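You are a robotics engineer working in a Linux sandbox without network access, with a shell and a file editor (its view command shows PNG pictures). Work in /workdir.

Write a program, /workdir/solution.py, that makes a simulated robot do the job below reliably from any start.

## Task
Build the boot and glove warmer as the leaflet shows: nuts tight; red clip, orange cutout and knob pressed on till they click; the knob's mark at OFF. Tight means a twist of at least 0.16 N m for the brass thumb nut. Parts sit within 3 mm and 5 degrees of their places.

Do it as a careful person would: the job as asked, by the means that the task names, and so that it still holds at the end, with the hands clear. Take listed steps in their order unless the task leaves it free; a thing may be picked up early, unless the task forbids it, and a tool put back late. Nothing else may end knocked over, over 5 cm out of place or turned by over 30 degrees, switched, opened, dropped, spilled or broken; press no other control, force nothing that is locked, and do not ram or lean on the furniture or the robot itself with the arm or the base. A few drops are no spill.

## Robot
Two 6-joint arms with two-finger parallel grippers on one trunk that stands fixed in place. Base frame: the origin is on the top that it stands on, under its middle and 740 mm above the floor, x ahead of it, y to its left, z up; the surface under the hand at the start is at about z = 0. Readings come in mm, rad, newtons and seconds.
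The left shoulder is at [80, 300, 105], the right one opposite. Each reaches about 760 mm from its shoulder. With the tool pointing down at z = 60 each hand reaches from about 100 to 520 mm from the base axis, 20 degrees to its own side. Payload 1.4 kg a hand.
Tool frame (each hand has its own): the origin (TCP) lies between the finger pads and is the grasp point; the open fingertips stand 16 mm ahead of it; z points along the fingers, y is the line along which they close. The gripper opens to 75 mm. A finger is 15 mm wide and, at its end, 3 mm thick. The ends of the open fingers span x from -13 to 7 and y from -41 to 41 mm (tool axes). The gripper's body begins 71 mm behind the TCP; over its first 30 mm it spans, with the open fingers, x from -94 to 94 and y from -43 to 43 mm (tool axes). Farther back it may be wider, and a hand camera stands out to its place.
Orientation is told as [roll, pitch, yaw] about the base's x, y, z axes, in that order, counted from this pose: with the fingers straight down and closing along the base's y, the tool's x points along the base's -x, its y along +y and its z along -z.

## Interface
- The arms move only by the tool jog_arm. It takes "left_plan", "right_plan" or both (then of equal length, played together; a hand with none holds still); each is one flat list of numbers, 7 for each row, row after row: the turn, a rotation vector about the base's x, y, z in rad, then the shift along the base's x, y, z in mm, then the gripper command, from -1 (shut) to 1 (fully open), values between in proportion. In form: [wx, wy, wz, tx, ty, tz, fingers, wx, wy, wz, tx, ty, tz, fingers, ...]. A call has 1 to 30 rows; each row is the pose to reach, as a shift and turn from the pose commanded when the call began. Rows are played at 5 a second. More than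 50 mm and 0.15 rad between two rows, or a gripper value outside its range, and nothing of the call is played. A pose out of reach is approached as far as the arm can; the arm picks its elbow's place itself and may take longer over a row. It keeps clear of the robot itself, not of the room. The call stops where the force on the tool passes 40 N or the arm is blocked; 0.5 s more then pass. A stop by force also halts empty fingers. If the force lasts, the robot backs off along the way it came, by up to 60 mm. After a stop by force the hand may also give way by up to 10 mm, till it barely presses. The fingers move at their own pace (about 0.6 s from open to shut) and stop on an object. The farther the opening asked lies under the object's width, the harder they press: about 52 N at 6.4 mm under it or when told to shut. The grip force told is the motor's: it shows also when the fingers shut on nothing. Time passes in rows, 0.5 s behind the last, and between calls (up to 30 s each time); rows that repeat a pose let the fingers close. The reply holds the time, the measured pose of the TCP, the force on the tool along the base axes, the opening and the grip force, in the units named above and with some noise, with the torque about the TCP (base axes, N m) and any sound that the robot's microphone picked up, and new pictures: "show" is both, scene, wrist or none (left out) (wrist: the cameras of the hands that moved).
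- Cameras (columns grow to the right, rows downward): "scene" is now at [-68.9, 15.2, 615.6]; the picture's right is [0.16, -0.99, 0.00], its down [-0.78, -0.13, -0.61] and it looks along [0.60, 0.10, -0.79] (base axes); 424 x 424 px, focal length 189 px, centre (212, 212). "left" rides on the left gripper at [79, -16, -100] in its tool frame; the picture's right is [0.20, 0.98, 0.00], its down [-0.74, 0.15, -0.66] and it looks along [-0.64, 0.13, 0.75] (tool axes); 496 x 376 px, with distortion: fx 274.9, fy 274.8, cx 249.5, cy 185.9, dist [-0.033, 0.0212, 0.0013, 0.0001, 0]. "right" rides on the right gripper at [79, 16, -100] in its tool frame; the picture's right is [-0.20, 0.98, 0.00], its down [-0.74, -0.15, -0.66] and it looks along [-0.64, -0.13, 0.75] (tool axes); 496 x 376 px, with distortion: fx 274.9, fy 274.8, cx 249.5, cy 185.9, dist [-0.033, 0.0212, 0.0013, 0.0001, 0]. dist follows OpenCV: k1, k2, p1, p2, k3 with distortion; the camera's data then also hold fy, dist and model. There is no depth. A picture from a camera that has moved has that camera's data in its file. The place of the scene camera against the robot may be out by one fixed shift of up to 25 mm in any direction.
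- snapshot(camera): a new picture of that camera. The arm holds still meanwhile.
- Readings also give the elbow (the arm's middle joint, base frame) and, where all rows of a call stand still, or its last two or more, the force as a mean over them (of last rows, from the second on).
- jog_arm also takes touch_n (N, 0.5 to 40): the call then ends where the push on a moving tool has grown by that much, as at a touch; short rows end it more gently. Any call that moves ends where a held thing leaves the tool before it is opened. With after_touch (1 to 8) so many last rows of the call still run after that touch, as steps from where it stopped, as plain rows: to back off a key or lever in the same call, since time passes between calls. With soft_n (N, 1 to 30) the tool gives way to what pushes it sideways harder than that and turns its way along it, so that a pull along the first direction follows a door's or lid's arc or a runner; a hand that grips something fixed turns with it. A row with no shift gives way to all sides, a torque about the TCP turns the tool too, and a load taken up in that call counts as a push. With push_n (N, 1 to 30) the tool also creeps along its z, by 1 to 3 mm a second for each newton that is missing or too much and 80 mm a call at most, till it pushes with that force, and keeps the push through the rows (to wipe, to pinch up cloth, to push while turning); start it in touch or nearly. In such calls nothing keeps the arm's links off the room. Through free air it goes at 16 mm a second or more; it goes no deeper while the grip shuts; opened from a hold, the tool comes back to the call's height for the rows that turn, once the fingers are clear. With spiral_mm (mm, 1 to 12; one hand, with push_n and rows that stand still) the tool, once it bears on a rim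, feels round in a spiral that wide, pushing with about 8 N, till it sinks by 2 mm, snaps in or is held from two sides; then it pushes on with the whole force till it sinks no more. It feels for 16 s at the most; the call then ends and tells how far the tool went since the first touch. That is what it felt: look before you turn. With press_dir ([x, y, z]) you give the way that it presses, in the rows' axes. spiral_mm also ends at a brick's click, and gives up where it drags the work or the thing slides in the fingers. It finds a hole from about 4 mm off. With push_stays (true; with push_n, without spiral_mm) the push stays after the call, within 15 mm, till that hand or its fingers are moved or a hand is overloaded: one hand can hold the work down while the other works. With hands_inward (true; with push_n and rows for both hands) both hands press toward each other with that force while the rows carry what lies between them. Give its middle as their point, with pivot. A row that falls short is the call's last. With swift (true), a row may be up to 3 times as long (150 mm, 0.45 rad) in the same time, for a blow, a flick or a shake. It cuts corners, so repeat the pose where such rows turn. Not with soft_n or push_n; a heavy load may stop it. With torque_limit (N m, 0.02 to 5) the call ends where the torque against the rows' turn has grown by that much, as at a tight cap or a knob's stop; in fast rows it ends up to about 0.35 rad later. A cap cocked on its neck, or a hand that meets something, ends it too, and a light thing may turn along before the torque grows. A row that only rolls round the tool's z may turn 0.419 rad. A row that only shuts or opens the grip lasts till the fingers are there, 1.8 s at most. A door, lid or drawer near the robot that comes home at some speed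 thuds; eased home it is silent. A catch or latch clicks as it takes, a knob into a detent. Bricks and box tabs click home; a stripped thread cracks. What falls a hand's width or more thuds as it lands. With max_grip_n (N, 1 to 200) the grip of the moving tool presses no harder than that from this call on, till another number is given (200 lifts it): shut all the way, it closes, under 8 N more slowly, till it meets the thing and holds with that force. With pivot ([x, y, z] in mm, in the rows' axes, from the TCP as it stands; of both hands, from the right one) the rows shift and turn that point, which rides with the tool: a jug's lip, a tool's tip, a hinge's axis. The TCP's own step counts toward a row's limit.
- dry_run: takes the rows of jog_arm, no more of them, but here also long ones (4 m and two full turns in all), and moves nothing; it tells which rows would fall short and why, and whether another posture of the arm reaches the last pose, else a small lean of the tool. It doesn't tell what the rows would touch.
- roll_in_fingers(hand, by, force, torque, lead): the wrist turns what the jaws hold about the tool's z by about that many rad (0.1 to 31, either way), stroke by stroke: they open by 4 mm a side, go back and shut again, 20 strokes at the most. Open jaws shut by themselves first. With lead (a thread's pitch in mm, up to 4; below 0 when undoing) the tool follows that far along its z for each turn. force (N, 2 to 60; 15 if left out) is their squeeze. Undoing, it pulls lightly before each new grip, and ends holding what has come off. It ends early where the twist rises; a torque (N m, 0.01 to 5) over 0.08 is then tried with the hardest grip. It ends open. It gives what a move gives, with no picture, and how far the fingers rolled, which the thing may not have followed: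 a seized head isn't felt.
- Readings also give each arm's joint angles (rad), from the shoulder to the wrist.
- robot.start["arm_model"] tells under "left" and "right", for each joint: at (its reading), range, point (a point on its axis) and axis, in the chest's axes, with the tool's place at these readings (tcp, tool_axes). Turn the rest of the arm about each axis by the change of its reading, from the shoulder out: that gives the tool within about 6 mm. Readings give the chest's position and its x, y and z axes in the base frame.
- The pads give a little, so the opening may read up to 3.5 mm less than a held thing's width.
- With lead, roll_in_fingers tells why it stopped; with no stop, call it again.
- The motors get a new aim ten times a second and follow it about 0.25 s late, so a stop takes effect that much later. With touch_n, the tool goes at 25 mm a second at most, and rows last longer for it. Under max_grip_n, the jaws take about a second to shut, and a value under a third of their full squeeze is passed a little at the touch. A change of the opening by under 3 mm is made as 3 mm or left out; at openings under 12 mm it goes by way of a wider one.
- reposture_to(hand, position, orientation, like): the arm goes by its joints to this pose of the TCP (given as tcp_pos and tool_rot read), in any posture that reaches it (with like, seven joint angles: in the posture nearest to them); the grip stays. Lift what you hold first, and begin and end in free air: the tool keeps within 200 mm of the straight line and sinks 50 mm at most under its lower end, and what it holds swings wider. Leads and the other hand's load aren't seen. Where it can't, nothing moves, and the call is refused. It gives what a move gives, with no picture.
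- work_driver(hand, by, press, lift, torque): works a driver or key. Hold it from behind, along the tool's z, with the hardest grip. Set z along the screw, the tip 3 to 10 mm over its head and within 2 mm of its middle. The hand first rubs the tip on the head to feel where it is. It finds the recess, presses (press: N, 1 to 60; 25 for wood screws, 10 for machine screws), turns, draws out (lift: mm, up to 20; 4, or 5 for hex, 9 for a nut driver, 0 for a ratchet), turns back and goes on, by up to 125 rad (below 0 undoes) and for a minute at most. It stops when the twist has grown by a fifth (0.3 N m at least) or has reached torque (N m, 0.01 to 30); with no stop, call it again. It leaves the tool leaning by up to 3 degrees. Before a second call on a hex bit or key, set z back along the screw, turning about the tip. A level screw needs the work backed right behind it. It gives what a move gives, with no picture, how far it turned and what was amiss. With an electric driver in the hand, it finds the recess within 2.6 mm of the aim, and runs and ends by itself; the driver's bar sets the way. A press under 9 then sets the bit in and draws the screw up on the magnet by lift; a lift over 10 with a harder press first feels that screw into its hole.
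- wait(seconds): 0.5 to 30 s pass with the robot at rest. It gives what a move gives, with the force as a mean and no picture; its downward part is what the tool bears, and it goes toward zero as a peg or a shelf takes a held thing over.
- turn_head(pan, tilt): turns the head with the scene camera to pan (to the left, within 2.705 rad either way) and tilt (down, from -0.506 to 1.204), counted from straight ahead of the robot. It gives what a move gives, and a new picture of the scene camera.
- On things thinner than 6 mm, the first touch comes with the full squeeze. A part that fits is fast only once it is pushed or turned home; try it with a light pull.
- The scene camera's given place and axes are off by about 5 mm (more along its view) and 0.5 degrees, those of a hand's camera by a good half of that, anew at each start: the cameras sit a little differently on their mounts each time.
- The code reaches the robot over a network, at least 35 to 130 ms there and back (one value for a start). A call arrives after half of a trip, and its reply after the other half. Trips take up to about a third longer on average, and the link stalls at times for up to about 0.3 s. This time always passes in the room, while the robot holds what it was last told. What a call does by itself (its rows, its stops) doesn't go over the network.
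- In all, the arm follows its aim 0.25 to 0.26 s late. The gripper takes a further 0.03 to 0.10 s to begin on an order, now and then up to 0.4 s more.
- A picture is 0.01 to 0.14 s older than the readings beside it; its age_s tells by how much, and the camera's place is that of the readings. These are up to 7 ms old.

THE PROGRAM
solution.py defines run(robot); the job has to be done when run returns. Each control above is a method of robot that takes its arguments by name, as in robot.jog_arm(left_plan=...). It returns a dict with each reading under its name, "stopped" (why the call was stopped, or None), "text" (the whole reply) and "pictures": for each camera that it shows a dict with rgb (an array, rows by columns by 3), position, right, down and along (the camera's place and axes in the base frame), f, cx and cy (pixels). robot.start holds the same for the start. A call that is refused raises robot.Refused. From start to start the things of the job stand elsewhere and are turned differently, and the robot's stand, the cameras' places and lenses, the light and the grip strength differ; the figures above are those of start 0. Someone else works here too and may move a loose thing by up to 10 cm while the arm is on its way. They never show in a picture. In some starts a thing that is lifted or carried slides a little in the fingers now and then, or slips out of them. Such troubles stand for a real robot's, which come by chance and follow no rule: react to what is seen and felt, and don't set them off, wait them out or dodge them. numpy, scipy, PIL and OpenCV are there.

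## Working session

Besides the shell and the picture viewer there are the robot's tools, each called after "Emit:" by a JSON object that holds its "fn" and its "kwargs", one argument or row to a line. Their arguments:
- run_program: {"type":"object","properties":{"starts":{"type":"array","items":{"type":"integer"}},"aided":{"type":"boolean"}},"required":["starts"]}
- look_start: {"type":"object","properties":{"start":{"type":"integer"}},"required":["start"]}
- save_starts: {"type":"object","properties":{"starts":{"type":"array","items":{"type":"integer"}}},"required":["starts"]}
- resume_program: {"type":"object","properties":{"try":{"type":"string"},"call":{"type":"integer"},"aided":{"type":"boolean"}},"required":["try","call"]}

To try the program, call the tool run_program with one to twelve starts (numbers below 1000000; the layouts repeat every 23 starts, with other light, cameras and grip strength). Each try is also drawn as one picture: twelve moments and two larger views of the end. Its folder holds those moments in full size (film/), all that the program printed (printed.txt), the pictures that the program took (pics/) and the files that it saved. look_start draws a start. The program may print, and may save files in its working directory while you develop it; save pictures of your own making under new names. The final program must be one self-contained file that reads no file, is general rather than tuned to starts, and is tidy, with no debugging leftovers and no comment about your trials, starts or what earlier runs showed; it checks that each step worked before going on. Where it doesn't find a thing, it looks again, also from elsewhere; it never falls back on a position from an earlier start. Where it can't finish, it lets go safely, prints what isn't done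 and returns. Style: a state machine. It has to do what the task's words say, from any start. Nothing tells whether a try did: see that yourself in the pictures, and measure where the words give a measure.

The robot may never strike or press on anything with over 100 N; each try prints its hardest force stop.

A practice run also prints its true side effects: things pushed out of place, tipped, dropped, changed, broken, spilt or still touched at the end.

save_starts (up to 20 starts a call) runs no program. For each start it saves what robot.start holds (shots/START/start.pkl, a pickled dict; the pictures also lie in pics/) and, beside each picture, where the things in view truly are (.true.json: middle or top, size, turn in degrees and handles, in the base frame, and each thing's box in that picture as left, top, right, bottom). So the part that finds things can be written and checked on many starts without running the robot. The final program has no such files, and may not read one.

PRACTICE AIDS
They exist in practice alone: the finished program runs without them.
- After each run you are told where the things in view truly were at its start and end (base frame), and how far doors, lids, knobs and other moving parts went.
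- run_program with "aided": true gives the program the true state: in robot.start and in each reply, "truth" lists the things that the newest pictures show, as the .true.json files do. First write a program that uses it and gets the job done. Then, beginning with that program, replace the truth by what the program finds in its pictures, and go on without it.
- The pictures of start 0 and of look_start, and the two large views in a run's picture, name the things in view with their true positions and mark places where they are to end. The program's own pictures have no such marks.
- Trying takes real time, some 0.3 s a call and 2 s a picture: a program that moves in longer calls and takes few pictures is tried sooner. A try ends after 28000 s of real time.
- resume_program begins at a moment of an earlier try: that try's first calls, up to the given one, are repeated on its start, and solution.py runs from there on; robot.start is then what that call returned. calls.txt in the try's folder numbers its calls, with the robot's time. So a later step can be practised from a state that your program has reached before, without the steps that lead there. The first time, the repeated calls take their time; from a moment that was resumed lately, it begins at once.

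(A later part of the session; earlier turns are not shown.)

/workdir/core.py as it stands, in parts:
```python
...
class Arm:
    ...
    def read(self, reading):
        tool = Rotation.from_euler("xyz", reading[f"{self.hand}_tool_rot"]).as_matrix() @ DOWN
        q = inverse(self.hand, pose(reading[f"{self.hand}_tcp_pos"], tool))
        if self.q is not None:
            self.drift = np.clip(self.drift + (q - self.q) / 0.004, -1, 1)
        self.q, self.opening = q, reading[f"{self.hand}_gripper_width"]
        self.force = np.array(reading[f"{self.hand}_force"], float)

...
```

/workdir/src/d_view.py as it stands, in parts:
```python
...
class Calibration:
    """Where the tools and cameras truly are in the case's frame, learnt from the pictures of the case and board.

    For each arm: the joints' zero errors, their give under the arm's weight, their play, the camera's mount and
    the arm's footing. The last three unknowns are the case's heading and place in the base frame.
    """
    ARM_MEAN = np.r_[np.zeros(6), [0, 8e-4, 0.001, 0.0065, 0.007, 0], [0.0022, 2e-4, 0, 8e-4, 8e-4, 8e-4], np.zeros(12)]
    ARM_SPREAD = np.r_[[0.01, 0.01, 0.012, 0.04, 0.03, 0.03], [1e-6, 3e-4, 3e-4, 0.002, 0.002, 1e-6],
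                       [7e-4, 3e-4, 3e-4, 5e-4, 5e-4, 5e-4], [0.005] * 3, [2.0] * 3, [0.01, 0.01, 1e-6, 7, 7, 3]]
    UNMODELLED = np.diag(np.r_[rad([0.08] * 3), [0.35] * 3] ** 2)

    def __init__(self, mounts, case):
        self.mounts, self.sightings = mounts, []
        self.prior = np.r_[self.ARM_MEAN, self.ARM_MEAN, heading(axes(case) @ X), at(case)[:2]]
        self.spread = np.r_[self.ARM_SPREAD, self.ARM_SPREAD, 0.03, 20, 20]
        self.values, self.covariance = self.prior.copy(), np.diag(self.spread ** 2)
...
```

```bash
cd /workdir && cat src/f_bench.py src/h_rig.py src/k_job.py; cat solution.py harness.py build.py
```

```text
# ---------------------------------------------------------------- the arms and the room they have

HERE = np.eye(4)
STIFFNESS = np.array([80, 80, 80, 10, 10, 10]) * 1000.0


class Arm:
    """An arm's readings, what it was last told, and its geometry in the case's frame."""

    def __init__(self, hand, reading):
        self.hand, self.cal, self.q = hand, None, None
        self.drift, self.bias = np.zeros(6), np.zeros(6)
        self.read(reading)
        self.aim, self.adrift, self.asked = self.q, True, WIDEST
        self.part, self.hold = None, None
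        picture = reading["pictures"][hand]
        self.mount = inv(forward(hand, self.q)) @ camera_of(picture)
        self.lens = View(picture, HERE, tool=inv(self.mount), opening=WIDEST)

    def read(self, reading):
        tool = Rotation.from_euler("xyz", reading[f"{self.hand}_tool_rot"]).as_matrix() @ DOWN
        q = inverse(self.hand, pose(reading[f"{self.hand}_tcp_pos"], tool))
        if self.q is not None:
            self.drift = np.clip(self.drift + (q - self.q) / 0.004, -1, 1)
        self.q, self.opening = q, reading[f"{self.hand}_gripper_width"]
        self.force = np.array(reading[f"{self.hand}_force"], float)

    @property
    def tool(self):
        return self.cal.tool(self.hand, self.q, self.drift)

    @property
    def load(self):
        """The balls of the held part, in the tool's frame."""
        return None if self.part is None else riding(self.part.kind, self.hold)

    def tool_at(self, q):
        return self.cal.tool(self.hand, q)

    def joints(self, tool):
        """The readings at which the tool truly has these poses."""
        q = inverse(self.hand, inv(self.cal.footing(self.hand)) @ tool)
        return q - self.cal.bend(self.hand, q)

    def balls(self, q, opening, load=None):
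        centres, radii = arm_balls(self.hand, q + self.cal.bend(self.hand, q), opening, load)
        return carry(self.cal.footing(self.hand), centres), radii

    def giving(self, q, force, point):
        """What to add to the joints' aim so that a point on the tool pushes with this force."""
        back = inv(self.cal.footing(self.hand))
        rates = jacobian(self.hand, q + self.cal.bend(self.hand, q), carry(back, [point])[0])
        return (axes(back) @ force) @ rates[3:] / STIFFNESS


def riding(kind, hold):
    """A part's balls in the frame in which it has the pose hold."""
    return np.c_[carry(hold, kind.solid.balls[:, :3]), kind.solid.balls[:, 3]]


def leeway(q):
    """How far joint angles are from the nearest end of a joint's range."""
    return np.minimum(q - JOINT_MIN, JOINT_MAX - q).min(-1)


def clearance(centres, radii, things, cap=30.0):
    """For each set of balls, its least distance from the table and the (solid, pose) pairs, up to cap."""
    least = np.minimum((centres[..., 2] - radii).min(-1), cap)
    lo, hi = (centres - radii[:, None]).min(1) - cap, (centres + radii[:, None]).max(1) + cap
    for solid, T in things:
        corners = carry(T, solid.corners)
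        near = np.flatnonzero((lo < corners.max(0)).all(1) & (hi > corners.min(0)).all(1) & (least > 0))
        if len(near):
            local = carry(inv(T), centres[near])
            reach = radii + least[near, None]
            sets, balls = np.nonzero(np.maximum(solid.lo - local, local - solid.hi).max(-1) < reach)
            if len(sets):
                np.minimum.at(least, near[sets], solid.distance(local[sets, balls]) - radii[balls])
    return least


@dataclass(eq=False)
class Part:
    kind: Kind
    T: np.ndarray
    step: Step = None

    @property
    def middle(self):
        return self.kind.middle_of(self.T)


UNSEEN = Solid(Box(*TABLE.T, (0, 160)))
ROOM = Solid(Box((TABLE[1, 0] + 10, 900), (-1200, 1200), (0, 900)), Box((-900, 900), (720, 1200), (0, 900)),
             Box((-900, 900), (-760, -1200), (0, 900)))


class Bench:
    """What stands on the table, as far as it is known."""

    def __init__(self, cal, arms):
        self.cal, self.arms = cal, arms
        self.parts, self.leaflet, self.surveyed = [], LEAFLET_PLACE, False

    def standing(self, without=()):
        """The fixtures and the parts that no hand holds, as (solid, pose) pairs."""
        held = [arm.part for arm in self.arms]
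        return [(CASE, HERE), (BOARD, HERE), (PEGS, HERE), (LEAFLET, self.leaflet)] + [
            (part.kind.solid, part.T) for part in self.parts if part not in without and part not in held]

    def obstacles(self, arm=None, without=()):
        """All that may be in a hand's way; for a given arm also the other arm."""
        things = self.standing(without) + [(TRUNK, self.cal.base()), (ROOM, HERE)]
        for other in self.arms if arm else ():
            if other is not arm:
                things.append((Solid(Balls(*other.balls(other.q, other.opening))), HERE))
        return things + ([] if self.surveyed else [(UNSEEN, HERE)])


# ---------------------------------------------------------------- routes through free air

JOINT_REACH = np.array([350, 380, 380, 230, 180, 110])


class Router:
    """Finds short ways in joint space that keep an arm, and what it holds, clear of things."""
    MARGIN = 16.0

    def __init__(self, arm, things, rng):
        self.arm, self.things, self.rng = arm, things, rng

    def room(self, q):
        return clearance(*self.arm.balls(q, self.arm.opening, self.arm.load), self.things, self.MARGIN + 2)

    def route(self, start, goal):
        """The waypoints after start, or None. Near a tight start or goal the margin is eased."""
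        ends = np.array([start, goal])
        tight = np.minimum(self.room(ends) - 0.5, self.MARGIN)

        def free(q):
            away = norm((q[:, None] - ends) * JOINT_REACH)
            return self.room(q) >= np.minimum((tight + 0.15 * np.maximum(away - 15, 0)).min(1), self.MARGIN)

        def linked(a, b):
            count = int(norm((b - a) * JOINT_REACH) / 12) + 2
            q = np.linspace(a, b, count)
            return free(q[count // 4::max(1, count // 4)]).all() and free(q).all()

        if linked(start, goal):
            return [goal]
        for count, spread in ((70, 0.6), (160, 1.0), (300, 1.6)):
            shares = np.clip(self.rng.uniform(-0.4, 1.4, (4 * count, 1)), 0, 1)
            noise = self.rng.normal(0, [0.2, 0.4, 0.4, 0.4, 0.2, 0.3], (4 * count, 6)) - [0, 0.2, 0.1, 0.1, 0, 0]
            nodes = start + shares * (goal - start) + noise * spread * self.rng.uniform(0.15, 1, shares.shape)
            nodes = nodes[leeway(nodes) > 0.02]
            nodes = np.vstack([ends, nodes[free(nodes)][:count]])
            lengths = norm((nodes[:, None] - nodes) * JOINT_REACH) + 30
            known = set()
            for _ in range(4 * count):
                before = dijkstra(lengths, indices=1, return_predecessors=True)[1]
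                if before[0] < 0:
                    break
                path = [0]
                while path[-1] != 1:
                    path.append(before[path[-1]])
                for a, b in zip(path, path[1:]):
                    if (a, b) not in known and not linked(nodes[a], nodes[b]):
                        lengths[a, b] = lengths[b, a] = 0
                        break
                    known.add((a, b))
                else:
                    return list(nodes[path[1:]])
        return None


# ---------------------------------------------------------------- driving the robot

class Setback(Exception):
    """Something didn't go as planned; the state machine looks again and decides anew."""


SHAKE = np.array([0.7, 1, -1, 1, 1, 1])


class Rig:
    """The robot's calls, in joint angles and in the case's frame."""

    def __init__(self, robot):
        self.robot, self.rng = robot, np.random.default_rng(0)
        self.arms = [Arm(hand, robot.start) for hand in HANDS]
        self.cal = self.bench = None
        self.heard = ""

    def anchor(self, case):
        """Sets up the case's frame from its rough pose in the base frame."""
        self.cal = Calibration({arm.hand: arm.mount for arm in self.arms}, case)
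        self.bench = Bench(self.cal, self.arms)
        for arm in self.arms:
            arm.cal = self.cal

    def take(self, reply):
        for arm in self.arms:
            arm.read(reply)
        self.heard += reply["text"]
        return reply

    def jog(self, arm, rows, **options):
        """Plays rows of joint angles."""
        rows = np.clip(rows, JOINT_MIN - 0.03, JOINT_MAX + 0.03)
        for first in range(0, len(rows), 22):
            batch = rows[first:first + 22]
            steps = gap(forward(arm.hand, arm.aim), forward(arm.hand, batch))
            plan = np.c_[steps, np.full(len(batch), 2 * arm.asked / WIDEST - 1)]
            reply = self.take(self.robot.jog_arm(**{f"{arm.hand}_plan": plan.ravel().tolist()}, **options))
            arm.aim = batch[-1]
            if reply["stopped"] or "out of reach" in reply["text"]:
                arm.aim, arm.adrift = arm.q, True
                raise Setback(f"the {arm.hand} arm was stopped: {reply['stopped'] or 'out of reach'}")

    def resync(self, arm):
        """Makes the commanded pose known again, which a stop or a call of the robot's own leaves in doubt."""
        tool = forward(arm.hand, arm.aim)
        turned = Rotation.from_matrix(axes(tool) @ DOWN).as_euler("xyz")
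        self.take(self.robot.reposture_to(hand=arm.hand, position=at(tool).tolist(), orientation=turned.tolist()))
        arm.adrift = False

    @staticmethod
    def paced(arm, path, pace):
        """Rows along a finely sampled path that start and end gently, about pace mm apart at the fastest."""
        steps = gap(forward(arm.hand, path[:-1]), forward(arm.hand, path[1:]))
        way = np.r_[0, np.cumsum(np.maximum(norm(steps[:, 3:]) / pace, norm(steps[:, :3]) / min(0.13, pace / 250)))]
        count = int(np.ceil(way[-1] + min(1.0, way[-1])))
        speeds = np.minimum(1, 0.5 + np.minimum(np.arange(count), np.arange(count)[::-1]))
        marks = way[-1] * np.cumsum(speeds) / max(speeds.sum(), 1e-9)
        return np.array([np.interp(marks, way, column) for column in path.T]).T if count else path[-1:]

    def travel(self, arm, goal, pace=42.0):
        """Goes through free air to these joint angles."""
        if arm.adrift:
            self.resync(arm)
        route = Router(arm, self.bench.obstacles(arm), self.rng).route(arm.aim, goal)
        if route is None:
            raise Setback(f"no free way for the {arm.hand} arm")
        legs = zip([arm.aim] + route, route)
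        self.jog(arm, np.vstack([self.paced(arm, np.linspace(a, b, 30), pace) for a, b in legs] + [goal]))

    def look(self, arm, learn=True):
        """Takes a picture with a hand's camera and learns from the fixtures in it. Gives the view, truly placed."""
        picture = self.robot.snapshot(camera=arm.hand)["pictures"][arm.hand]
        tool = arm.tool
        view = View(picture, tool @ self.cal.mount(arm.hand), arm.hand, arm.q, arm.drift, tool, arm.opening)
        others = [(part.kind.solid, tool @ arm.hold if part is arm.part else part.T) for part in self.bench.parts]
        view.sighting = fit = self.cal.sight(view, [CASE, BOARD], others)
        if learn and fit.support > 0.5 and fit.count > (200 if self.cal.slack(view) > 4 else 40):
            self.cal.learn(view, fit)
            view.camera = fit.T if fit.count > 400 else self.cal.camera(arm.hand, arm.q, arm.drift)
        return view


# ---------------------------------------------------------------- choosing where to look from

BULK = Solid(Box((-80, 80), (-130, 130), (0, RIM)))


def viewpoints(arm, things, rng, count=5000, lowest=90):
    """Random joint angles at which the empty hand is well clear of things and its camera looks down."""
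    q = rng.uniform([-1.7, -0.9, 0.6, -0.6, -0.7, -1.95], [1.7, 1.0, 2.4, 1.48, 0.7, 1.95], (4 * count, 6))
    tool = forward(arm.hand, q)
    q = q[(tool[:, 2, 3] > lowest) & (tool[:, 2, 3] < 380) & (tool[:, 2, 2] < -0.45)][:count]
    ahead = at(forward(arm.hand, q)) - base_of(arm.hand)
    return q[(ahead[:, 0] > 20) & (norm(ahead[:, :2]) > 130)]


def sight_quality(arm, q, points, blockers=()):
    """How well each point shows from each set of joint angles, from 0 to 1."""
    cameras = arm.cal.camera(arm.hand, q)
    local = carry(inv(cameras), points)
    pixels = arm.lens.project(local)
    spots = np.clip(pixels, 0, arm.lens.size - 1).astype(int) // 4
    seen = arm.lens.framed(pixels, 12) & arm.lens.open_to_view[spots[..., 1], spots[..., 0]]
    sight = at(cameras)[:, None] - points + 1e-7
    for solid, T in blockers:
        rays, starts = sight[seen] @ axes(T), np.broadcast_to(carry(inv(T), points), sight.shape)[seen]
        seen[seen] = ~np.any([piece.entry(starts, rays, 1.0) < 1 for piece in solid.bulk], 0)
    distance = norm(sight)
    return seen * np.clip((750 - distance) / 400, 0, 1) * np.clip(sight[..., 2] / distance / 0.35 - 1, 0, 1)


# ---------------------------------------------------------------- the job

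CELLS = np.array(list(itertools.product(range(-280, 341, 40), range(-560, 561, 40), [15.0])))
CASE_MARKS = np.array(list(itertools.product((-110, -40, 70), (-110, -40, 40, 110), [40.0])))


class Job:
    def __init__(self, robot):
        self.rig, self.views = Rig(robot), []

    def rise(self, arm):
        """Lifts a hand from its start, high above all that may stand on the table."""
        start = forward(arm.hand, arm.aim)
        outward = unit((at(start) - base_of(arm.hand)) * [1, 1, 0])
        first = np.r_[np.cross(outward, Z) * rad(20), 85 * Z - 10 * outward]
        second = np.r_[np.cross(outward, Z) * rad(30), (235 - at(start)[2]) * Z - 70 * outward]
        path = nudged(start, np.vstack([np.linspace(0 * first, first, 12), np.linspace(first, second, 12)]))
        self.rig.resync(arm)
        self.rig.jog(arm, self.rig.paced(arm, inverse(arm.hand, path), 30))

    def park(self, arm):
        self.rig.travel(arm, np.array([0.6 * SIDE[arm.hand], -0.6, 1.6, 1.4, 0, 0]))

    def peer(self, arm, points, wants, blockers=()):
        """Takes the view that shows most of what is wanted. Gives the view and how well it shows each point."""
        rig = self.rig
        things = rig.bench.obstacles(arm)
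        q = viewpoints(arm, things, rig.rng, 1500)
        wanted = wants > 0
        worth = sight_quality(arm, q, points[wanted], blockers) @ wants[wanted]
        worth *= 1 - np.minimum(norm((q - arm.aim) * JOINT_REACH) / 3000, 0.5)
        for own in rig.cal.sightings[-8:] if not rig.bench.surveyed else ():
            if own[0] == arm.hand:
                worth *= np.clip(norm(q - own[1]) / 1.2, 0.3, 1)
        best = np.argsort(-worth)[:250]
        best = best[clearance(*arm.balls(q[best], WIDEST), things) > 22]
        if not len(best) or worth[best[0]] < 0.5:
            return None, 0.0
        rig.travel(arm, q[best[0]])
        view = rig.look(arm)
        self.views.append(view)
        return view, sight_quality(arm, q[best[:1]], points, blockers)[0]

    def survey(self):
        rig = self.rig
        blockers = [(BULK, HERE), (LEAFLET, rig.bench.leaflet)]
        wants = np.where(clearance(CELLS[:, None], np.zeros(1), blockers + [(TRUNK, rig.cal.base())]) > 1, 1.0, 0)
        wants *= np.where(np.abs(CELLS[:, 0] - 60) < 240, 1, 0.5)
        for arm in rig.arms:
            distance = np.array([norm(CELLS[:, :2] - at(rig.cal.footing(a.hand) @ pose(base_of(a.hand)))[:2])
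                                 for a in (arm, *rig.arms)])
            own = distance[0] < distance.min(0) + 120
            for _ in range(4):
                view, _ = self.peer(arm, CASE_MARKS, np.ones(len(CASE_MARKS)))
                if view:
                    wants *= 0.5 ** sight_quality(arm, view.q[None], CELLS, blockers)[0]
            for _ in range(12):
                view, shown = self.peer(arm, CELLS, wants * own, blockers)
                gain = (wants * own * shown).sum()
                wants *= 0.3 ** shown
                print(arm.hand, round(gain, 1), round((wants * own).sum(), 1))
                if gain < 3:
                    break
            self.park(arm)
import sys,os
sys.path.insert(0,'/workdir')
from core import *
from harness import *
def run(robot):
    robot=Tap(robot);job=Job(robot);rig=job.rig;t=time.time()
    try:
        p=robot.start['pictures']['scene'];rig.anchor(find_case(View(p,camera_of(p))))
        for arm in rig.arms: job.rise(arm)
        print(robot.log[0][2]['text'])
        for arm in rig.arms: job.park(arm)
        job.survey()
    finally:
        for v in job.views: print(v.hand,round(v.sighting.support,2),v.sighting.count,v.eye)
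        print(rig.cal.values[-3:],time.time()-t,sum(l[3] for l in robot.log))
        for k in(0,30): print((rig.cal.values[k:k+30]*np.r_[[1000]*21,1,1,1,[1000]*3,1,1,1]).reshape(5,6).round(1).tolist())
        pickle.dump(dict(views=[slim(v) for v in job.views],cal=rig.cal.values,mounts=rig.cal.mounts,truth=robot.truth),open('survey.pkl','wb'))
"""Development only: records the calls and the views of a try."""
import pickle,time,numpy as np
np.set_printoptions(precision=2,suppress=True,linewidth=190)
class Tap:
    def __init__(s,robot): s._r=robot;s.start=robot.start;s.Refused=robot.Refused;s.log=[];s.truth={};s.note(robot.start)
    def note(s,r):
        for t in r.get('truth') or []:
            old=s.truth.setdefault(t['name'],[])
            old[:]=[o for o in old if np.linalg.norm(np.subtract(o['centre'],t['centre']))>12]+[t]
    def __getattr__(s,n):
        def f(**k):
            t=time.time();r=getattr(s._r,n)(**k);s.note(r);s.log.append((n,k,r,time.time()-t));return r
        return f
def slim(v): return dict(rgb=v.rgb,f=v.focal[0],fy=v.focal[1],cx=v.centre[0],cy=v.centre[1],dist=v.lens,camera=v.camera,hand=v.hand,q=v.q,drift=v.drift,tool=v.tool,opening=v.opening,support=v.sighting.support,count=v.sighting.count)
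import glob,sys
src=''.join(open(f).read() for f in sorted(glob.glob('/workdir/src/*.py')))
open('/workdir/core.py','w').write(src)
if len(sys.argv)>1 and sys.argv[1]=='final': open('/workdir/solution.py','w').write(src)
```

Emit:
{"fn": "run_program", "kwargs": {
  "starts": [0,2],
  "aided": true
}}

```text
start 0: the program ran to its end; ended at 149 s after 71 calls; force stops 0; side effects: none; picture: runs/009_start0/film.png
truly, at the start (base frame, mm): white fan wheel middle [446.0, -179.0, 20.0], turned 9.0 degrees; copper heater block middle [455.0, -275.0, 26.0], turned -90.0 degrees; green dust filter middle [455.0, -330.0, 29.0], turned -90.0 degrees; black charcoal filter middle [519.0, -432.0, 23.0], turned -9.0 degrees; black warmer deck middle [261.0, 396.0, 22.0], turned 82.0 degrees; long air pipe middle [478.0, 452.0, 75.0], turned 67.0 degrees; blue boot nozzle middle [408.0, 388.0, 32.0], turned 70.0 degrees; short air pipe middle [496.0, 279.0, 51.0], turned 57.0 degrees; yellow glove nozzle middle [285.0, -285.0, 32.0], turned -90.0 degrees; long air pipe middle [421.0, 293.0, 81.0], turned -12.0 degrees; blue boot nozzle middle [389.0, 174.0, 32.0], turned 180.0 degrees; short air pipe middle [483.0, 45.0, 51.0], turned -63.0 degrees; yellow glove nozzle middle [285.0, -365.0, 32.0], turned -90.0 degrees; red fan clip middle [490.0, -79.0, 12.0], turned 125.0 degrees; orange thermal cutout middle [443.0, -376.0, 14.0], turned -137.0 degrees; brass thumb nut middle [460.0, -443.0, 8.0], turned 171.0 degrees
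truly, at the end (base frame, mm): white fan wheel middle [446.0, -179.0, 20.0], turned 9.0 degrees; copper heater block middle [455.0, -275.0, 26.0], turned -90.0 degrees; green dust filter middle [455.0, -330.0, 29.0], turned -90.0 degrees; black charcoal filter middle [519.0, -432.0, 23.0], turned -9.0 degrees; black warmer deck middle [261.0, 396.0, 22.0], turned 82.0 degrees; long air pipe middle [478.0, 452.0, 75.0], turned 67.0 degrees; blue boot nozzle middle [408.0, 388.0, 32.0], turned 70.0 degrees; short air pipe middle [496.0, 279.0, 51.0], turned 57.0 degrees; yellow glove nozzle middle [285.0, -285.0, 32.0], turned -90.0 degrees; long air pipe middle [421.0, 293.0, 81.0], turned -12.0 degrees; blue boot nozzle middle [389.0, 174.0, 32.0], turned 180.0 degrees; short air pipe middle [483.0, 45.0, 51.0], turned -63.0 degrees; yellow glove nozzle middle [285.0, -365.0, 32.0], turned -90.0 degrees; red fan clip middle [490.0, -79.0, 12.0], turned 125.0 degrees; orange thermal cutout middle [443.0, -376.0, 14.0], turned -137.0 degrees; brass thumb nut middle [460.0, -443.0, 8.0], turned 171.0 degrees
clock: 1.3
left_tcp_pos: [399.4, 294.4, 114.7]
left_tool_rot: [-0.011, 0.003, 0.004]
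left_force: [0.0, -0.1, -1.1]
left_moment: [0.01, 0.0, -0.02]
left_gripper_width: 74.9
left_gripper_force: 0.1
left_joint angles: [0.009, 0.44, 0.0, 1.33, 1.377, 1.56, 0.012]
left_elbow: [192.0, 299.0, 344.1]
right_tcp_pos: [398.1, -294.5, 121.9]
right_tool_rot: [0.012, 0.023, -0.002]
right_force: [0.2, -0.7, 0.7]
right_moment: [-0.03, 0.02, 0.03]
right_gripper_width: 74.9
right_gripper_force: 0.0
right_joint angles: [0.009, 0.454, 0.0, 1.281, 1.428, 1.559, 0.01]
right_elbow: [195.8, -299.0, 341.9]
chest position: [-0.2, 0.0, 104.9]
chest axes: [[1.0, 0.0, 0.0], [0.0, 1.0, 0.0], [0.0, 0.0, 1.0]]
head pan, tilt: [0.164, 0.911]
left 56.4 101.6
left 35.7 72.6
left 22.1 55.7
left 11.8 46.4
left 10.9 38.3
left 12.5 28.6
left 10.4 20.5
left 4.7 17.1
left 4.7 13.4
left 3.3 11.0
left 2.8 8.8
right 60.9 67.4
right 26.3 48.0
right 15.0 35.8
right 10.8 28.2
right 7.5 22.0
right 9.0 15.2
right 3.0 13.0
right 2.6 11.0
left 0.79 1336 [-123.2    75.84  376.66]
left 0.83 1355 [  8.94 162.56 347.21]
left 0.76 1683 [-230.17  153.04  318.28]
left 0.79 1384 [-123.35  174.97  303.52]
left 0.69 68 [-94.49 387.46 320.4 ]
left 0.72 103 [-75.31 341.68 436.24]
left 0.54 84 [-129.14  275.47  338.03]
left 0.36 50 [-86.47 222.66 275.97]
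left 0.85 74 [163.76 241.57 378.91]
left 0.78 1479 [-138.62   23.53  408.51]
left 0.78 593 [-155.66   18.01  357.32]
left 0.0 5 [-183.26  345.95  318.24]
left 0.68 1103 [-164.32  442.25  289.62]
left 0.73 1418 [-295.68  203.39  305.29]
left 0.89 149 [-25.8  305.91 294.7 ]
right 0.79 1665 [-159.13 -118.77  342.78]
right 0.8 1085 [-89.83  30.14 335.83]
right 0.8 1209 [ -68.37 -128.74  339.69]
right 0.72 1382 [-266.43   51.28  268.17]
right 0.98 48 [-134.68 -422.55  343.25]
right 0.99 65 [  26.45 -266.51  329.98]
right 0.86 70 [-123.59 -311.19  309.65]
right 0.99 61 [-162.27 -391.39  341.86]
right 0.63 205 [-102.62 -516.46  318.28]
right 0.81 670 [ -44.54 -246.21  359.42]
right 0.97 35 [-129.69 -566.19  375.74]
right 0.98 51 [ 136.76 -373.51  416.32]
[  0.01 340.29   6.33] 125.35445070266724 117.12945079803467
[[0.9, 0.2, 5.6, 54.5, 22.8, 34.5], [0.0, 0.6, 1.0, 4.2, 9.3, 0.0], [2.5, 0.2, 0.1, 0.7, 1.4, 1.1], [-4.0, 1.9, 1.7, -1.1, -2.9, -1.1], [1.3, -16.0, 0.0, 9.4, -0.8, -2.1]]
[[8.7, 5.7, -2.7, -28.7, -10.3, 20.0], [0.0, 0.7, 1.0, 4.3, 8.5, 0.0], [2.4, 0.2, -0.1, 0.5, 0.5, 0.9], [-2.2, 2.5, 1.4, 0.1, 2.3, -3.1], [3.5, -15.7, 0.0, -7.6, 0.7, 0.1]]

start 2: the program ran to its end; ended at 151 s after 70 calls; force stops 0; side effects: none; picture: runs/009_start2/film.png
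truly, at the start (base frame, mm): white fan wheel middle [445.0, -145.0, 20.0], turned -90.0 degrees; copper heater block middle [332.0, -369.0, 26.0], turned -86.0 degrees; green dust filter middle [455.0, -280.0, 29.0], turned -90.0 degrees; black charcoal filter middle [486.0, -391.0, 23.0], turned 106.0 degrees; black warmer deck middle [235.0, 423.0, 22.0], turned 81.0 degrees; long air pipe middle [496.0, 447.0, 81.0], turned -3.0 degrees; blue boot nozzle middle [402.0, 452.0, 32.0], turned 0.0 degrees; short air pipe middle [411.0, 352.0, 51.0], turned -10.0 degrees; yellow glove nozzle middle [285.0, -235.0, 32.0], turned -90.0 degrees; long air pipe middle [485.0, 330.0, 81.0], turned -131.0 degrees; blue boot nozzle middle [470.0, 240.0, 32.0], turned -79.0 degrees; short air pipe middle [476.0, 167.0, 51.0], turned -32.0 degrees; yellow glove nozzle middle [218.0, -338.0, 32.0], turned 99.0 degrees; red fan clip middle [460.0, -92.0, 12.0], turned 175.0 degrees; brass thumb nut middle [413.0, -393.0, 8.0], turned 85.0 degrees; brass thumb nut middle [413.0, -321.0, 14.0], turned -163.0 degrees
truly, at the end (base frame, mm): white fan wheel middle [445.0, -145.0, 20.0], turned -90.0 degrees; copper heater block middle [332.0, -369.0, 26.0], turned -86.0 degrees; green dust filter middle [455.0, -280.0, 29.0], turned -90.0 degrees; black charcoal filter middle [486.0, -391.0, 23.0], turned 106.0 degrees; black warmer deck middle [235.0, 423.0, 22.0], turned 81.0 degrees; long air pipe middle [496.0, 447.0, 81.0], turned -3.0 degrees; blue boot nozzle middle [402.0, 452.0, 32.0], turned 0.0 degrees; short air pipe middle [411.0, 352.0, 51.0], turned -10.0 degrees; yellow glove nozzle middle [285.0, -235.0, 32.0], turned -90.0 degrees; long air pipe middle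 [485.0, 330.0, 81.0], turned -131.0 degrees; blue boot nozzle middle [470.0, 240.0, 32.0], turned -79.0 degrees; short air pipe middle [476.0, 167.0, 51.0], turned -32.0 degrees; yellow glove nozzle middle [218.0, -338.0, 32.0], turned 99.0 degrees; brass thumb nut middle [413.0, -393.0, 8.0], turned 85.0 degrees; brass thumb nut middle [413.0, -321.0, 14.0], turned -163.0 degrees; white timer knob middle [285.0, -145.0, 16.0], turned -90.0 degrees
clock: 1.3
left_tcp_pos: [304.5, 412.6, 115.5]
left_tool_rot: [-0.002, 0.009, 0.009]
left_force: [0.3, -0.3, -0.2]
left_moment: [0.0, -0.03, 0.0]
left_gripper_width: 74.9
left_gripper_force: 0.1
left_joint angles: [-0.372, 0.152, 0.0, 1.7, 1.299, 1.573, -0.365]
left_elbow: [116.3, 322.0, 366.0]
right_tcp_pos: [398.3, -295.0, 120.8]
right_tool_rot: [0.01, 0.021, -0.002]
right_force: [-0.5, -0.3, -0.1]
right_moment: [-0.01, -0.03, 0.01]
right_gripper_width: 74.9
right_gripper_force: 0.1
right_joint angles: [0.009, 0.454, 0.0, 1.285, 1.422, 1.56, 0.01]
right_elbow: [196.1, -298.9, 342.0]
chest position: [0.0, 0.2, 105.0]
chest axes: [[1.0, 0.0, 0.0], [0.0, 1.0, 0.0], [0.0, 0.0, 1.0]]
head pan, tilt: [0.185, 0.848]
left 56.4 101.3
left 35.5 71.8
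left 14.5 60.7
left 13.8 50.6
left 12.4 40.9
left 13.0 30.7
left 5.7 26.5
left 4.2 23.2
left 5.3 19.4
left 3.4 16.7
left 4.1 13.6
left 3.1 11.3
right 36.8 57.2
right 25.6 38.0
right 13.0 27.8
right 9.3 21.1
right 7.6 15.4
right 4.0 12.4
right 2.9 10.0
left 0.79 1163 [ 31.42  99.14 355.29]
left 0.67 1604 [-276.18   69.89  315.26]
left 0.66 1442 [-120.65  237.75  319.22]
left 0.67 1577 [-234.93  109.06  298.64]
left 0.68 109 [-100.92  429.08  355.24]
left 0.71 196 [-96.84 289.9  443.73]
left 0.13 17 [-71.03 229.74 295.44]
left 0.5 40 [ 86.09 209.74 309.01]
left 0.48 76 [-107.85  182.1   336.5 ]
left 0.71 1453 [-74.23 253.02 344.2 ]
left 0.83 372 [106.13 142.37 382.15]
left 0.74 793 [ -86.9  -139.14  404.19]
left 0.58 49 [104.88 313.97 358.87]
left 0.69 250 [ 71.75 123.65 335.34]
left 0.78 849 [-41.57 -39.2  333.5 ]
left 0.24 47 [-87.9  546.84 407.01]
right 0.72 1760 [-240.3  -206.98  339.18]
right 0.81 1158 [-97.04  33.36 367.69]
right 0.72 1687 [-138.21 -233.58  282.33]
right 0.79 1665 [-207.93  -59.11  380.37]
right 0.94 60 [  38.02 -320.53  337.28]
right 0.74 80 [ -28.22 -467.2   333.89]
right 0.88 84 [ -65.63 -355.59  375.91]
right 0.81 116 [-278.61 -611.42  334.27]
right 0.73 675 [  28.95 -414.27  354.5 ]
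right 0.95 37 [-147.82 -650.37  381.74]
right 0.0 0 [ -35.1  -489.23  286.62]
[  0.01 341.06  58.75] 126.60910272598267 118.19196653366089
[[6.1, 4.4, 0.6, 11.9, -3.1, -10.0], [0.0, 0.6, 1.0, 5.5, 8.1, -0.0], [2.8, 0.2, -0.0, 0.5, 1.1, 0.9], [-0.8, -1.6, -1.2, 0.2, 1.7, -0.5], [4.0, -19.1, 0.0, 1.1, 2.5, -1.4]]
[[-7.0, -2.2, -3.2, 13.2, 39.2, -35.3], [0.0, 0.9, 0.9, 5.2, 8.2, -0.0], [2.6, 0.3, -0.1, 0.7, 0.9, 0.7], [-3.3, -0.9, 1.5, -1.1, -0.9, -4.3], [-3.1, -13.1, -0.0, 1.8, -1.7, -1.2]]
```

```bash
cd /workdir && ls -la --time-style=full-iso runs/009_start0 runs/009_start2 | head -40; du -sh runs/009_start0; df -h . | tail -1
```

```text
runs/009_start0:
total 16016
drwxr-xr-x  4 agent agent     4096 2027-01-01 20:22:39.929451229 +0000 .
drwxr-xr-x 10 agent agent     4096 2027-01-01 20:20:27.165445629 +0000 ..
-rw-r--r--  1 agent agent     1322 1970-01-01 00:00:00.000000000 +0000 calls.txt
drwxr-xr-x  2 agent agent     4096 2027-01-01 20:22:39.917451228 +0000 film
-rw-r--r--  1 agent agent  1237342 1970-01-01 00:00:00.000000000 +0000 film.png
drwxr-xr-x  2 agent agent     4096 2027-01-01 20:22:30.596581900 +0000 pics
-rw-r--r--  1 agent agent     2477 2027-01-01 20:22:33.193450945 +0000 printed.txt
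-rw-r--r--  1 agent agent      859 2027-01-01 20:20:27.169595478 +0000 solution.py
-rw-r--r--  1 agent agent 15129758 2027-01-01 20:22:33.197450945 +0000 survey.pkl

runs/009_start2:
total 16036
drwxr-xr-x  4 agent agent     4096 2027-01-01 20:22:40.677451260 +0000 .
drwxr-xr-x 10 agent agent     4096 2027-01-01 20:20:27.165445629 +0000 ..
-rw-r--r--  1 agent agent     1305 1970-01-01 00:00:00.000000000 +0000 calls.txt
drwxr-xr-x  2 agent agent     4096 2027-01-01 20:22:40.661451260 +0000 film
-rw-r--r--  1 agent agent  1258174 1970-01-01 00:00:00.000000000 +0000 film.png
drwxr-xr-x  2 agent agent     4096 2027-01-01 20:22:32.232369880 +0000 pics
-rw-r--r--  1 agent agent     2474 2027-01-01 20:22:34.001450979 +0000 printed.txt
-rw-r--r--  1 agent agent      859 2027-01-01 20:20:26.746651806 +0000 solution.py
-rw-r--r--  1 agent agent 15130133 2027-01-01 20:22:34.005450979 +0000 survey.pkl
26M	runs/009_start0
/dev/vda        252G  1.8G   80G   3% /
```

View /workdir/runs/009_start2/film.png

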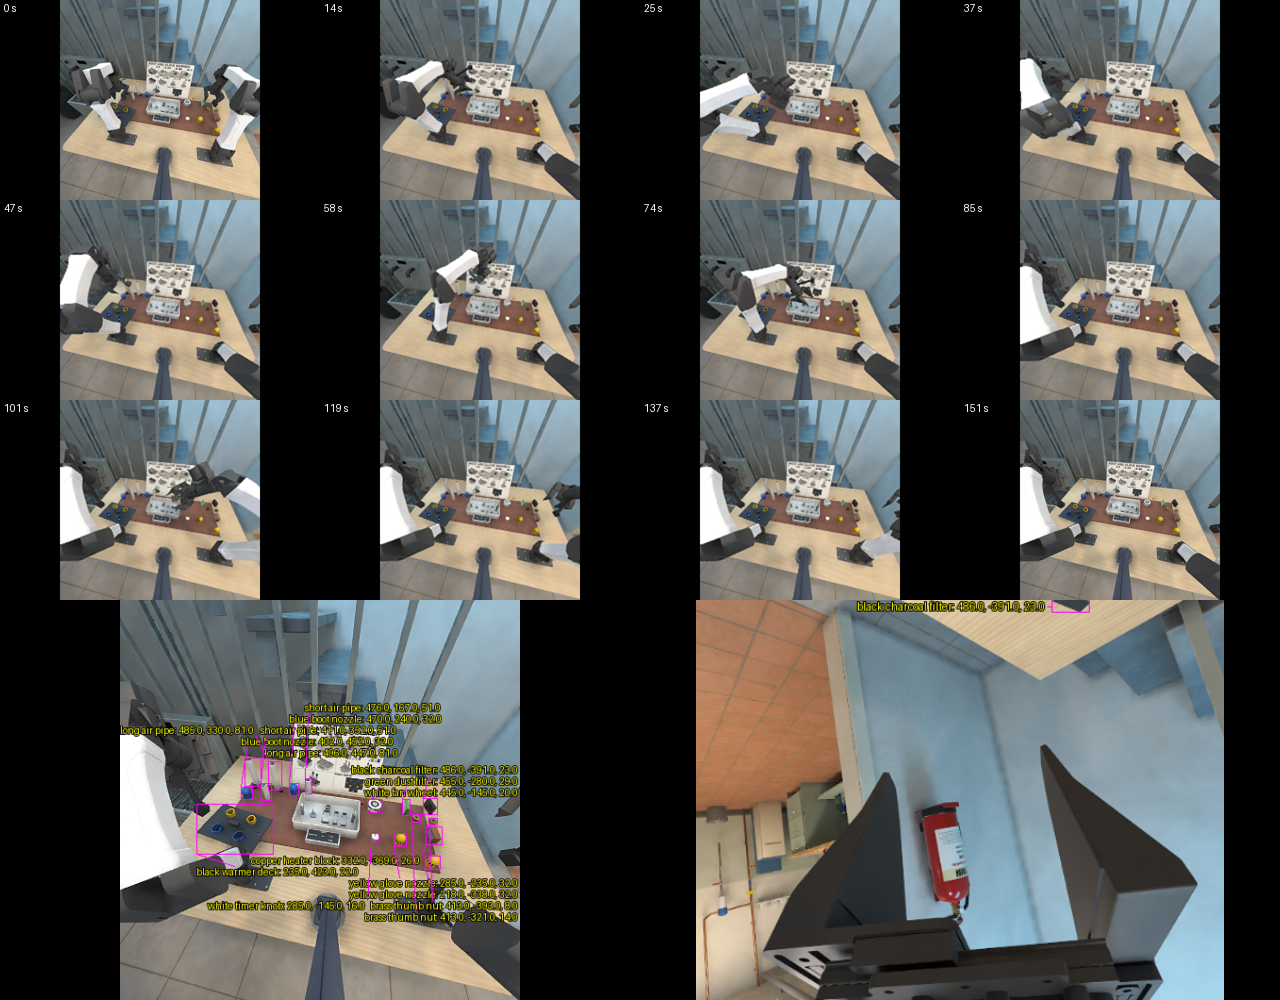

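```bash
cd /workdir && python3 - <<'E'
import re
s=open('src/d_view.py').read()
s=s.replace("""    ARM_MEAN = np.r_[np.zeros(6), [0, 8e-4, 0.001, 0.0065, 0.007, 0], [0.0022, 2e-4, 0, 8e-4, 8e-4, 8e-4], np.zeros(12)]
""","""    ARM_MEAN = np.r_[np.zeros(6), [0, 8e-4, 0.001, 0.005, 0.008, 0], [0.0025, 2e-4, 0, 6e-4, 8e-4, 8e-4], np.zeros(6),
                     [0, -0.015, 0, 0, 0, 0]]
""")
open('src/d_view.py','w').write(s)
E
python3 build.py
```

```text
(no output)
```

Emit:
{"fn": "run_program", "kwargs": {
  "starts": [1,3,4,5,6,7,8,9,10,11,12,13],
  "aided": true
}}

```text
start 1: the program ran to its end; ended at 140 s after 66 calls; force stops 0; side effects: none; picture: runs/010_start1/film.png
truly, at the start (base frame, mm): white fan wheel middle [445.0, 5.0, 20.0], turned -90.0 degrees; copper heater block middle [452.0, -52.0, 26.0], turned 98.0 degrees; green dust filter middle [516.0, -87.0, 23.0], turned -16.0 degrees; black charcoal filter middle [496.0, -155.0, 29.0], turned 100.0 degrees; black warmer deck middle [200.0, 539.0, 22.0], turned 30.0 degrees; blue boot nozzle middle [400.0, 555.0, 32.0], turned -90.0 degrees; short air pipe middle [456.0, 571.0, 51.0], turned -95.0 degrees; yellow glove nozzle middle [285.0, -85.0, 32.0], turned -90.0 degrees; long air pipe middle [594.0, 677.0, 16.0], turned -86.0 degrees; blue boot nozzle middle [412.0, 378.0, 32.0], turned -109.0 degrees; short air pipe middle [480.0, 326.0, 51.0], turned 21.0 degrees; yellow glove nozzle middle [281.0, -186.0, 32.0], turned -37.0 degrees; orange thermal cutout middle [418.0, -265.0, 8.0], turned -47.0 degrees; brass thumb nut middle [375.0, -110.0, 14.0], turned -90.0 degrees; brass thumb nut middle [375.0, -180.0, 14.0], turned -90.0 degrees; white timer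 knob middle [285.0, 5.0, 16.0], turned -90.0 degrees
truly, at the end (base frame, mm): white fan wheel middle [445.0, 5.0, 20.0], turned -90.0 degrees; copper heater block middle [452.0, -52.0, 26.0], turned 98.0 degrees; green dust filter middle [516.0, -87.0, 23.0], turned -16.0 degrees; black charcoal filter middle [496.0, -155.0, 29.0], turned 100.0 degrees; black warmer deck middle [200.0, 539.0, 22.0], turned 30.0 degrees; long air pipe middle [440.0, 624.0, 81.0], turned -107.0 degrees; blue boot nozzle middle [400.0, 555.0, 32.0], turned -90.0 degrees; short air pipe middle [456.0, 571.0, 51.0], turned -95.0 degrees; yellow glove nozzle middle [285.0, -85.0, 32.0], turned -90.0 degrees; long air pipe middle [594.0, 677.0, 16.0], turned -86.0 degrees; blue boot nozzle middle [412.0, 378.0, 32.0], turned -109.0 degrees; short air pipe middle [480.0, 326.0, 51.0], turned 21.0 degrees; yellow glove nozzle middle [281.0, -186.0, 32.0], turned -37.0 degrees; red fan clip middle [467.0, 75.0, 12.0], turned 54.0 degrees; orange thermal cutout middle [418.0, -265.0, 8.0], turned -47.0 degrees; brass thumb nut middle [375.0, -110.0, 14.0], turned -90.0 degrees
clock: 1.3
left_tcp_pos: [397.1, 293.7, 115.3]
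left_tool_rot: [-0.012, 0.012, 0.0]
left_force: [-0.8, -0.5, -0.1]
left_moment: [0.0, -0.01, 0.0]
left_gripper_width: 74.9
left_gripper_force: 0.1
left_joint angles: [0.01, 0.436, 0.0, 1.332, 1.386, 1.559, 0.01]
left_elbow: [192.0, 299.0, 344.0]
right_tcp_pos: [398.7, -294.4, 120.8]
right_tool_rot: [0.01, 0.019, -0.002]
right_force: [0.3, 0.7, -0.6]
right_moment: [0.05, -0.03, 0.01]
right_gripper_width: 74.9
right_gripper_force: 0.1
right_joint angles: [0.01, 0.454, 0.0, 1.286, 1.421, 1.56, 0.012]
right_elbow: [196.2, -299.0, 342.2]
chest position: [-0.1, -0.1, 104.8]
chest axes: [[1.0, 0.0, 0.0], [0.0, 1.0, 0.0], [0.0, 0.0, 1.0]]
head pan, tilt: [0.412, 0.869]
left 64.8 128.4
left 38.5 99.1
left 25.1 80.9
left 19.3 66.3
left 11.1 57.8
left 11.7 49.0
left 10.6 41.2
left 10.1 32.9
left 6.2 28.3
left 5.4 24.1
left 4.1 20.7
left 2.4 18.9
right 38.1 39.1
right 18.0 25.5
right 9.5 18.6
right 7.8 12.7
right 4.0 9.5
right 2.3 7.6
left 0.66 1346 [-53.36 -26.23 428.77]
left 0.67 1248 [-278.23  -83.21  317.86]
left 0.73 1339 [-56.86  65.98 405.79]
left 0.7 1379 [-201.22  237.12  352.21]
left 0.61 84 [-94.88 141.05 344.55]
left 0.88 67 [ 45.89 215.74 369.77]
left 0.5 80 [-98.46 487.46 359.57]
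left 0.18 41 [-153.5   344.85  346.63]
left 0.82 380 [-55.9   -6.98 300.59]
left 0.85 117 [-135.68  -23.29  294.  ]
left 0.64 160 [-14.22 319.19 331.08]
left 0.76 571 [ -24.15 -240.12  426.37]
left 0.84 49 [145.75 241.31 329.56]
left 0.49 130 [-344.03  241.92  312.3 ]
left 0.66 1435 [-172.17  -91.99  440.33]
left 0.69 1472 [-119.86  185.12  340.86]
right 0.68 1400 [-120.03 -305.4   304.83]
right 0.65 1764 [-210.51 -215.95  356.36]
right 0.73 1352 [-231.46  -18.59  341.81]
right 0.75 1430 [ -69.15 -189.07  407.35]
right 0.74 256 [-112.13 -600.    330.29]
right 0.93 52 [-176.87 -397.88  304.04]
right 0.93 70 [   7.92 -337.55  326.8 ]
right 0.9 56 [  59.53 -441.09  386.49]
right 0.78 86 [-224.41 -281.47  281.85]
right 0.83 149 [ -35.69 -433.93  324.52]
[ -0.01 343.12 201.39] 123.09148907661438 112.95936751365662
[[-4.1, 0.6, 1.9, 2.4, 1.5, 50.6], [0.0, 0.7, 1.0, 3.6, 7.9, 0.0], [2.6, 0.2, 0.0, 0.3, 1.1, 1.0], [5.2, -1.3, -2.1, -1.0, 1.2, 1.7], [1.7, -15.1, -0.0, 2.2, -0.3, -1.3]]
[[6.1, -11.5, -6.1, 19.4, -38.6, -2.5], [0.0, 0.7, 0.9, 4.3, 8.1, -0.0], [2.2, 0.2, 0.2, 0.4, 1.2, 0.8], [0.9, 1.1, -1.1, 2.3, 1.6, 1.0], [-6.4, -5.3, 0.0, -1.3, -0.5, -1.0]]

start 3: the program ran to its end; ended at 157 s after 72 calls; force stops 0; side effects: none; picture: runs/010_start3/film.png
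truly, at the start (base frame, mm): white fan wheel middle [445.0, -95.0, 20.0], turned -90.0 degrees; copper heater block middle [478.0, -163.0, 26.0], turned -94.0 degrees; green dust filter middle [345.0, -355.0, 6.0], turned -61.0 degrees; black charcoal filter middle [473.0, -344.0, 23.0], turned 83.0 degrees; black warmer deck middle [275.0, 395.0, 22.0], turned -90.0 degrees; long air pipe middle [493.0, 412.0, 81.0], turned -55.0 degrees; blue boot nozzle middle [401.0, 436.0, 32.0], turned 139.0 degrees; yellow glove nozzle middle [285.0, -185.0, 32.0], turned -90.0 degrees; long air pipe middle [517.0, 517.0, 75.0], turned -179.0 degrees; blue boot nozzle middle [400.0, 335.0, 32.0], turned -90.0 degrees; short air pipe middle [394.0, 273.0, 51.0], turned -77.0 degrees; yellow glove nozzle middle [268.0, -292.0, 32.0], turned -124.0 degrees; orange thermal cutout middle [460.0, -304.0, 14.0], turned 146.0 degrees; brass thumb nut middle [442.0, -229.0, 14.0], turned -4.0 degrees; brass thumb nut middle [349.0, -263.0, 14.0], turned 48.0 degrees; white timer knob middle [285.0, -95.0, 16.0], turned -90.0 degrees
truly, at the end (base frame, mm): white fan wheel middle [445.0, -95.0, 20.0], turned -90.0 degrees; copper heater block middle [478.0, -163.0, 26.0], turned -94.0 degrees; green dust filter middle [345.0, -355.0, 6.0], turned -61.0 degrees; black charcoal filter middle [473.0, -344.0, 23.0], turned 83.0 degrees; black warmer deck middle [275.0, 395.0, 22.0], turned -90.0 degrees; long air pipe middle [493.0, 412.0, 81.0], turned -55.0 degrees; blue boot nozzle middle [401.0, 436.0, 32.0], turned 139.0 degrees; short air pipe middle [411.0, 590.0, 13.0], turned 173.0 degrees; yellow glove nozzle middle [285.0, -185.0, 32.0], turned -90.0 degrees; long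 air pipe middle [517.0, 517.0, 75.0], turned -179.0 degrees; blue boot nozzle middle [400.0, 335.0, 32.0], turned -90.0 degrees; short air pipe middle [394.0, 273.0, 51.0], turned -77.0 degrees; yellow glove nozzle middle [268.0, -292.0, 32.0], turned -124.0 degrees; orange thermal cutout middle [460.0, -304.0, 14.0], turned 146.0 degrees; brass thumb nut middle [442.0, -229.0, 14.0], turned -4.0 degrees; brass thumb nut middle [349.0, -263.0, 14.0], turned 48.0 degrees
clock: 1.2
left_tcp_pos: [396.8, 294.6, 115.5]
left_tool_rot: [-0.011, 0.012, 0.002]
left_force: [0.2, 0.0, 0.0]
left_moment: [0.0, 0.03, 0.03]
left_gripper_width: 75.1
left_gripper_force: 0.0
left_joint angles: [0.009, 0.438, 0.0, 1.33, 1.388, 1.56, 0.01]
left_elbow: [192.1, 299.0, 343.8]
right_tcp_pos: [398.5, -295.4, 120.4]
right_tool_rot: [0.009, 0.019, -0.007]
right_force: [0.1, 0.0, 0.0]
right_moment: [-0.01, -0.01, -0.01]
right_gripper_width: 75.1
right_gripper_force: 0.0
right_joint angles: [0.007, 0.454, 0.0, 1.288, 1.419, 1.562, 0.014]
right_elbow: [196.0, -299.0, 342.1]
chest position: [0.1, 0.1, 105.1]
chest axes: [[1.0, 0.0, 0.0], [0.0, 1.0, 0.0], [0.0, 0.0, 1.0]]
head pan, tilt: [0.175, 0.977]
left 60.4 111.3
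left 38.5 81.9
left 17.5 67.6
left 14.6 55.8
left 8.9 49.1
left 10.6 41.3
left 9.3 34.6
left 8.8 27.9
left 7.6 22.4
left 4.9 18.5
left 4.0 15.6
left 2.9 13.5
right 38.5 44.8
right 20.1 30.2
right 9.4 23.4
right 8.0 17.4
right 5.8 12.8
right 3.7 9.8
right 2.6 7.7
left 0.74 1419 [-64.97  67.7  429.24]
left 0.68 1344 [-277.22   17.66  312.55]
left 0.71 1485 [-122.94  180.6   310.78]
left 0.72 1288 [-46.26 255.86 357.17]
left 0.98 65 [-86.83 256.24 367.93]
left 0.87 62 [-85.17 358.17 290.26]
left 0.89 177 [-162.23  173.51  298.66]
left 0.92 74 [-95.89 128.71 282.97]
left 0.71 904 [-148.66  -44.6   355.81]
left 0.46 22 [134.   393.63 380.02]
left 0.76 48 [-62.52 498.45 336.26]
left 0.76 1354 [-102.67 -131.34  337.98]
left 0.79 370 [ 34.43 199.11 333.9 ]
left 0.76 240 [-82.93 298.78 405.04]
left 0.95 69 [-116.09  413.45  345.87]
left 0.8 416 [-104.84   56.27  325.57]
right 0.77 1518 [-107.6  -139.56  345.61]
right 0.78 1747 [-201.15 -124.37  351.42]
right 0.81 1334 [   0.03 -173.55  334.22]
right 0.82 1194 [ -71.51 -215.71  355.73]
right 0.73 79 [ -91.06 -556.28  365.47]
right 0.86 103 [  75.3  -486.62  349.24]
right 0.92 39 [ 170.02 -152.16  272.07]
right 0.92 66 [ -67.5  -307.66  342.01]
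right 0.95 22 [ -29.02 -342.32  383.49]
right 0.82 78 [  85.23 -573.13  407.51]
right 0.82 80 [-181.48 -241.58  281.93]
[ -0.01 341.3  101.66] 139.05530643463135 126.81509256362915
[[-1.4, 6.0, 3.9, -22.2, -15.8, -16.5], [0.0, 0.7, 1.0, 3.4, 8.3, 0.0], [2.3, 0.3, -0.1, 0.6, 1.3, 0.9], [-7.4, -2.8, 0.2, -2.4, 0.5, 6.2], [3.9, -19.5, -0.0, -3.3, -1.2, -0.5]]
[[-2.2, 1.7, 9.0, 26.5, -27.4, 75.4], [0.0, 0.8, 1.0, 4.0, 8.8, -0.0], [2.5, 0.2, 0.0, 0.5, 1.1, 0.6], [-1.2, 4.8, 0.6, 1.0, 2.4, -0.0], [-1.4, -20.7, -0.0, 5.0, 3.4, -0.8]]

start 4: the program ran to its end; ended at 148 s after 70 calls; force stops 0; side effects: none; picture: runs/010_start4/film.png
truly, at the start (base frame, mm): white fan wheel middle [461.0, -383.0, 20.0], turned -33.0 degrees; copper heater block middle [455.0, -475.0, 26.0], turned -90.0 degrees; green dust filter middle [385.0, -637.0, 23.0], turned -92.0 degrees; black charcoal filter middle [455.0, -585.0, 29.0], turned -90.0 degrees; black warmer deck middle [210.0, 74.0, 22.0], turned 160.0 degrees; long air pipe middle [436.0, 330.0, 15.0], turned 177.0 degrees; blue boot nozzle middle [392.0, 135.0, 32.0], turned -2.0 degrees; short air pipe middle [519.0, 218.0, 45.0], turned -161.0 degrees; yellow glove nozzle middle [285.0, -485.0, 32.0], turned -90.0 degrees; long air pipe middle [486.0, 167.0, 81.0], turned -82.0 degrees; blue boot nozzle middle [405.0, 3.0, 32.0], turned 95.0 degrees; short air pipe middle [476.0, -146.0, 51.0], turned 160.0 degrees; yellow glove nozzle middle [285.0, -565.0, 32.0], turned -90.0 degrees; orange thermal cutout middle [455.0, -553.0, 14.0], turned 130.0 degrees; brass thumb nut middle [485.0, -630.0, 11.0], turned -147.0 degrees; brass thumb nut middle [351.0, -573.0, 14.0], turned 117.0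 degrees
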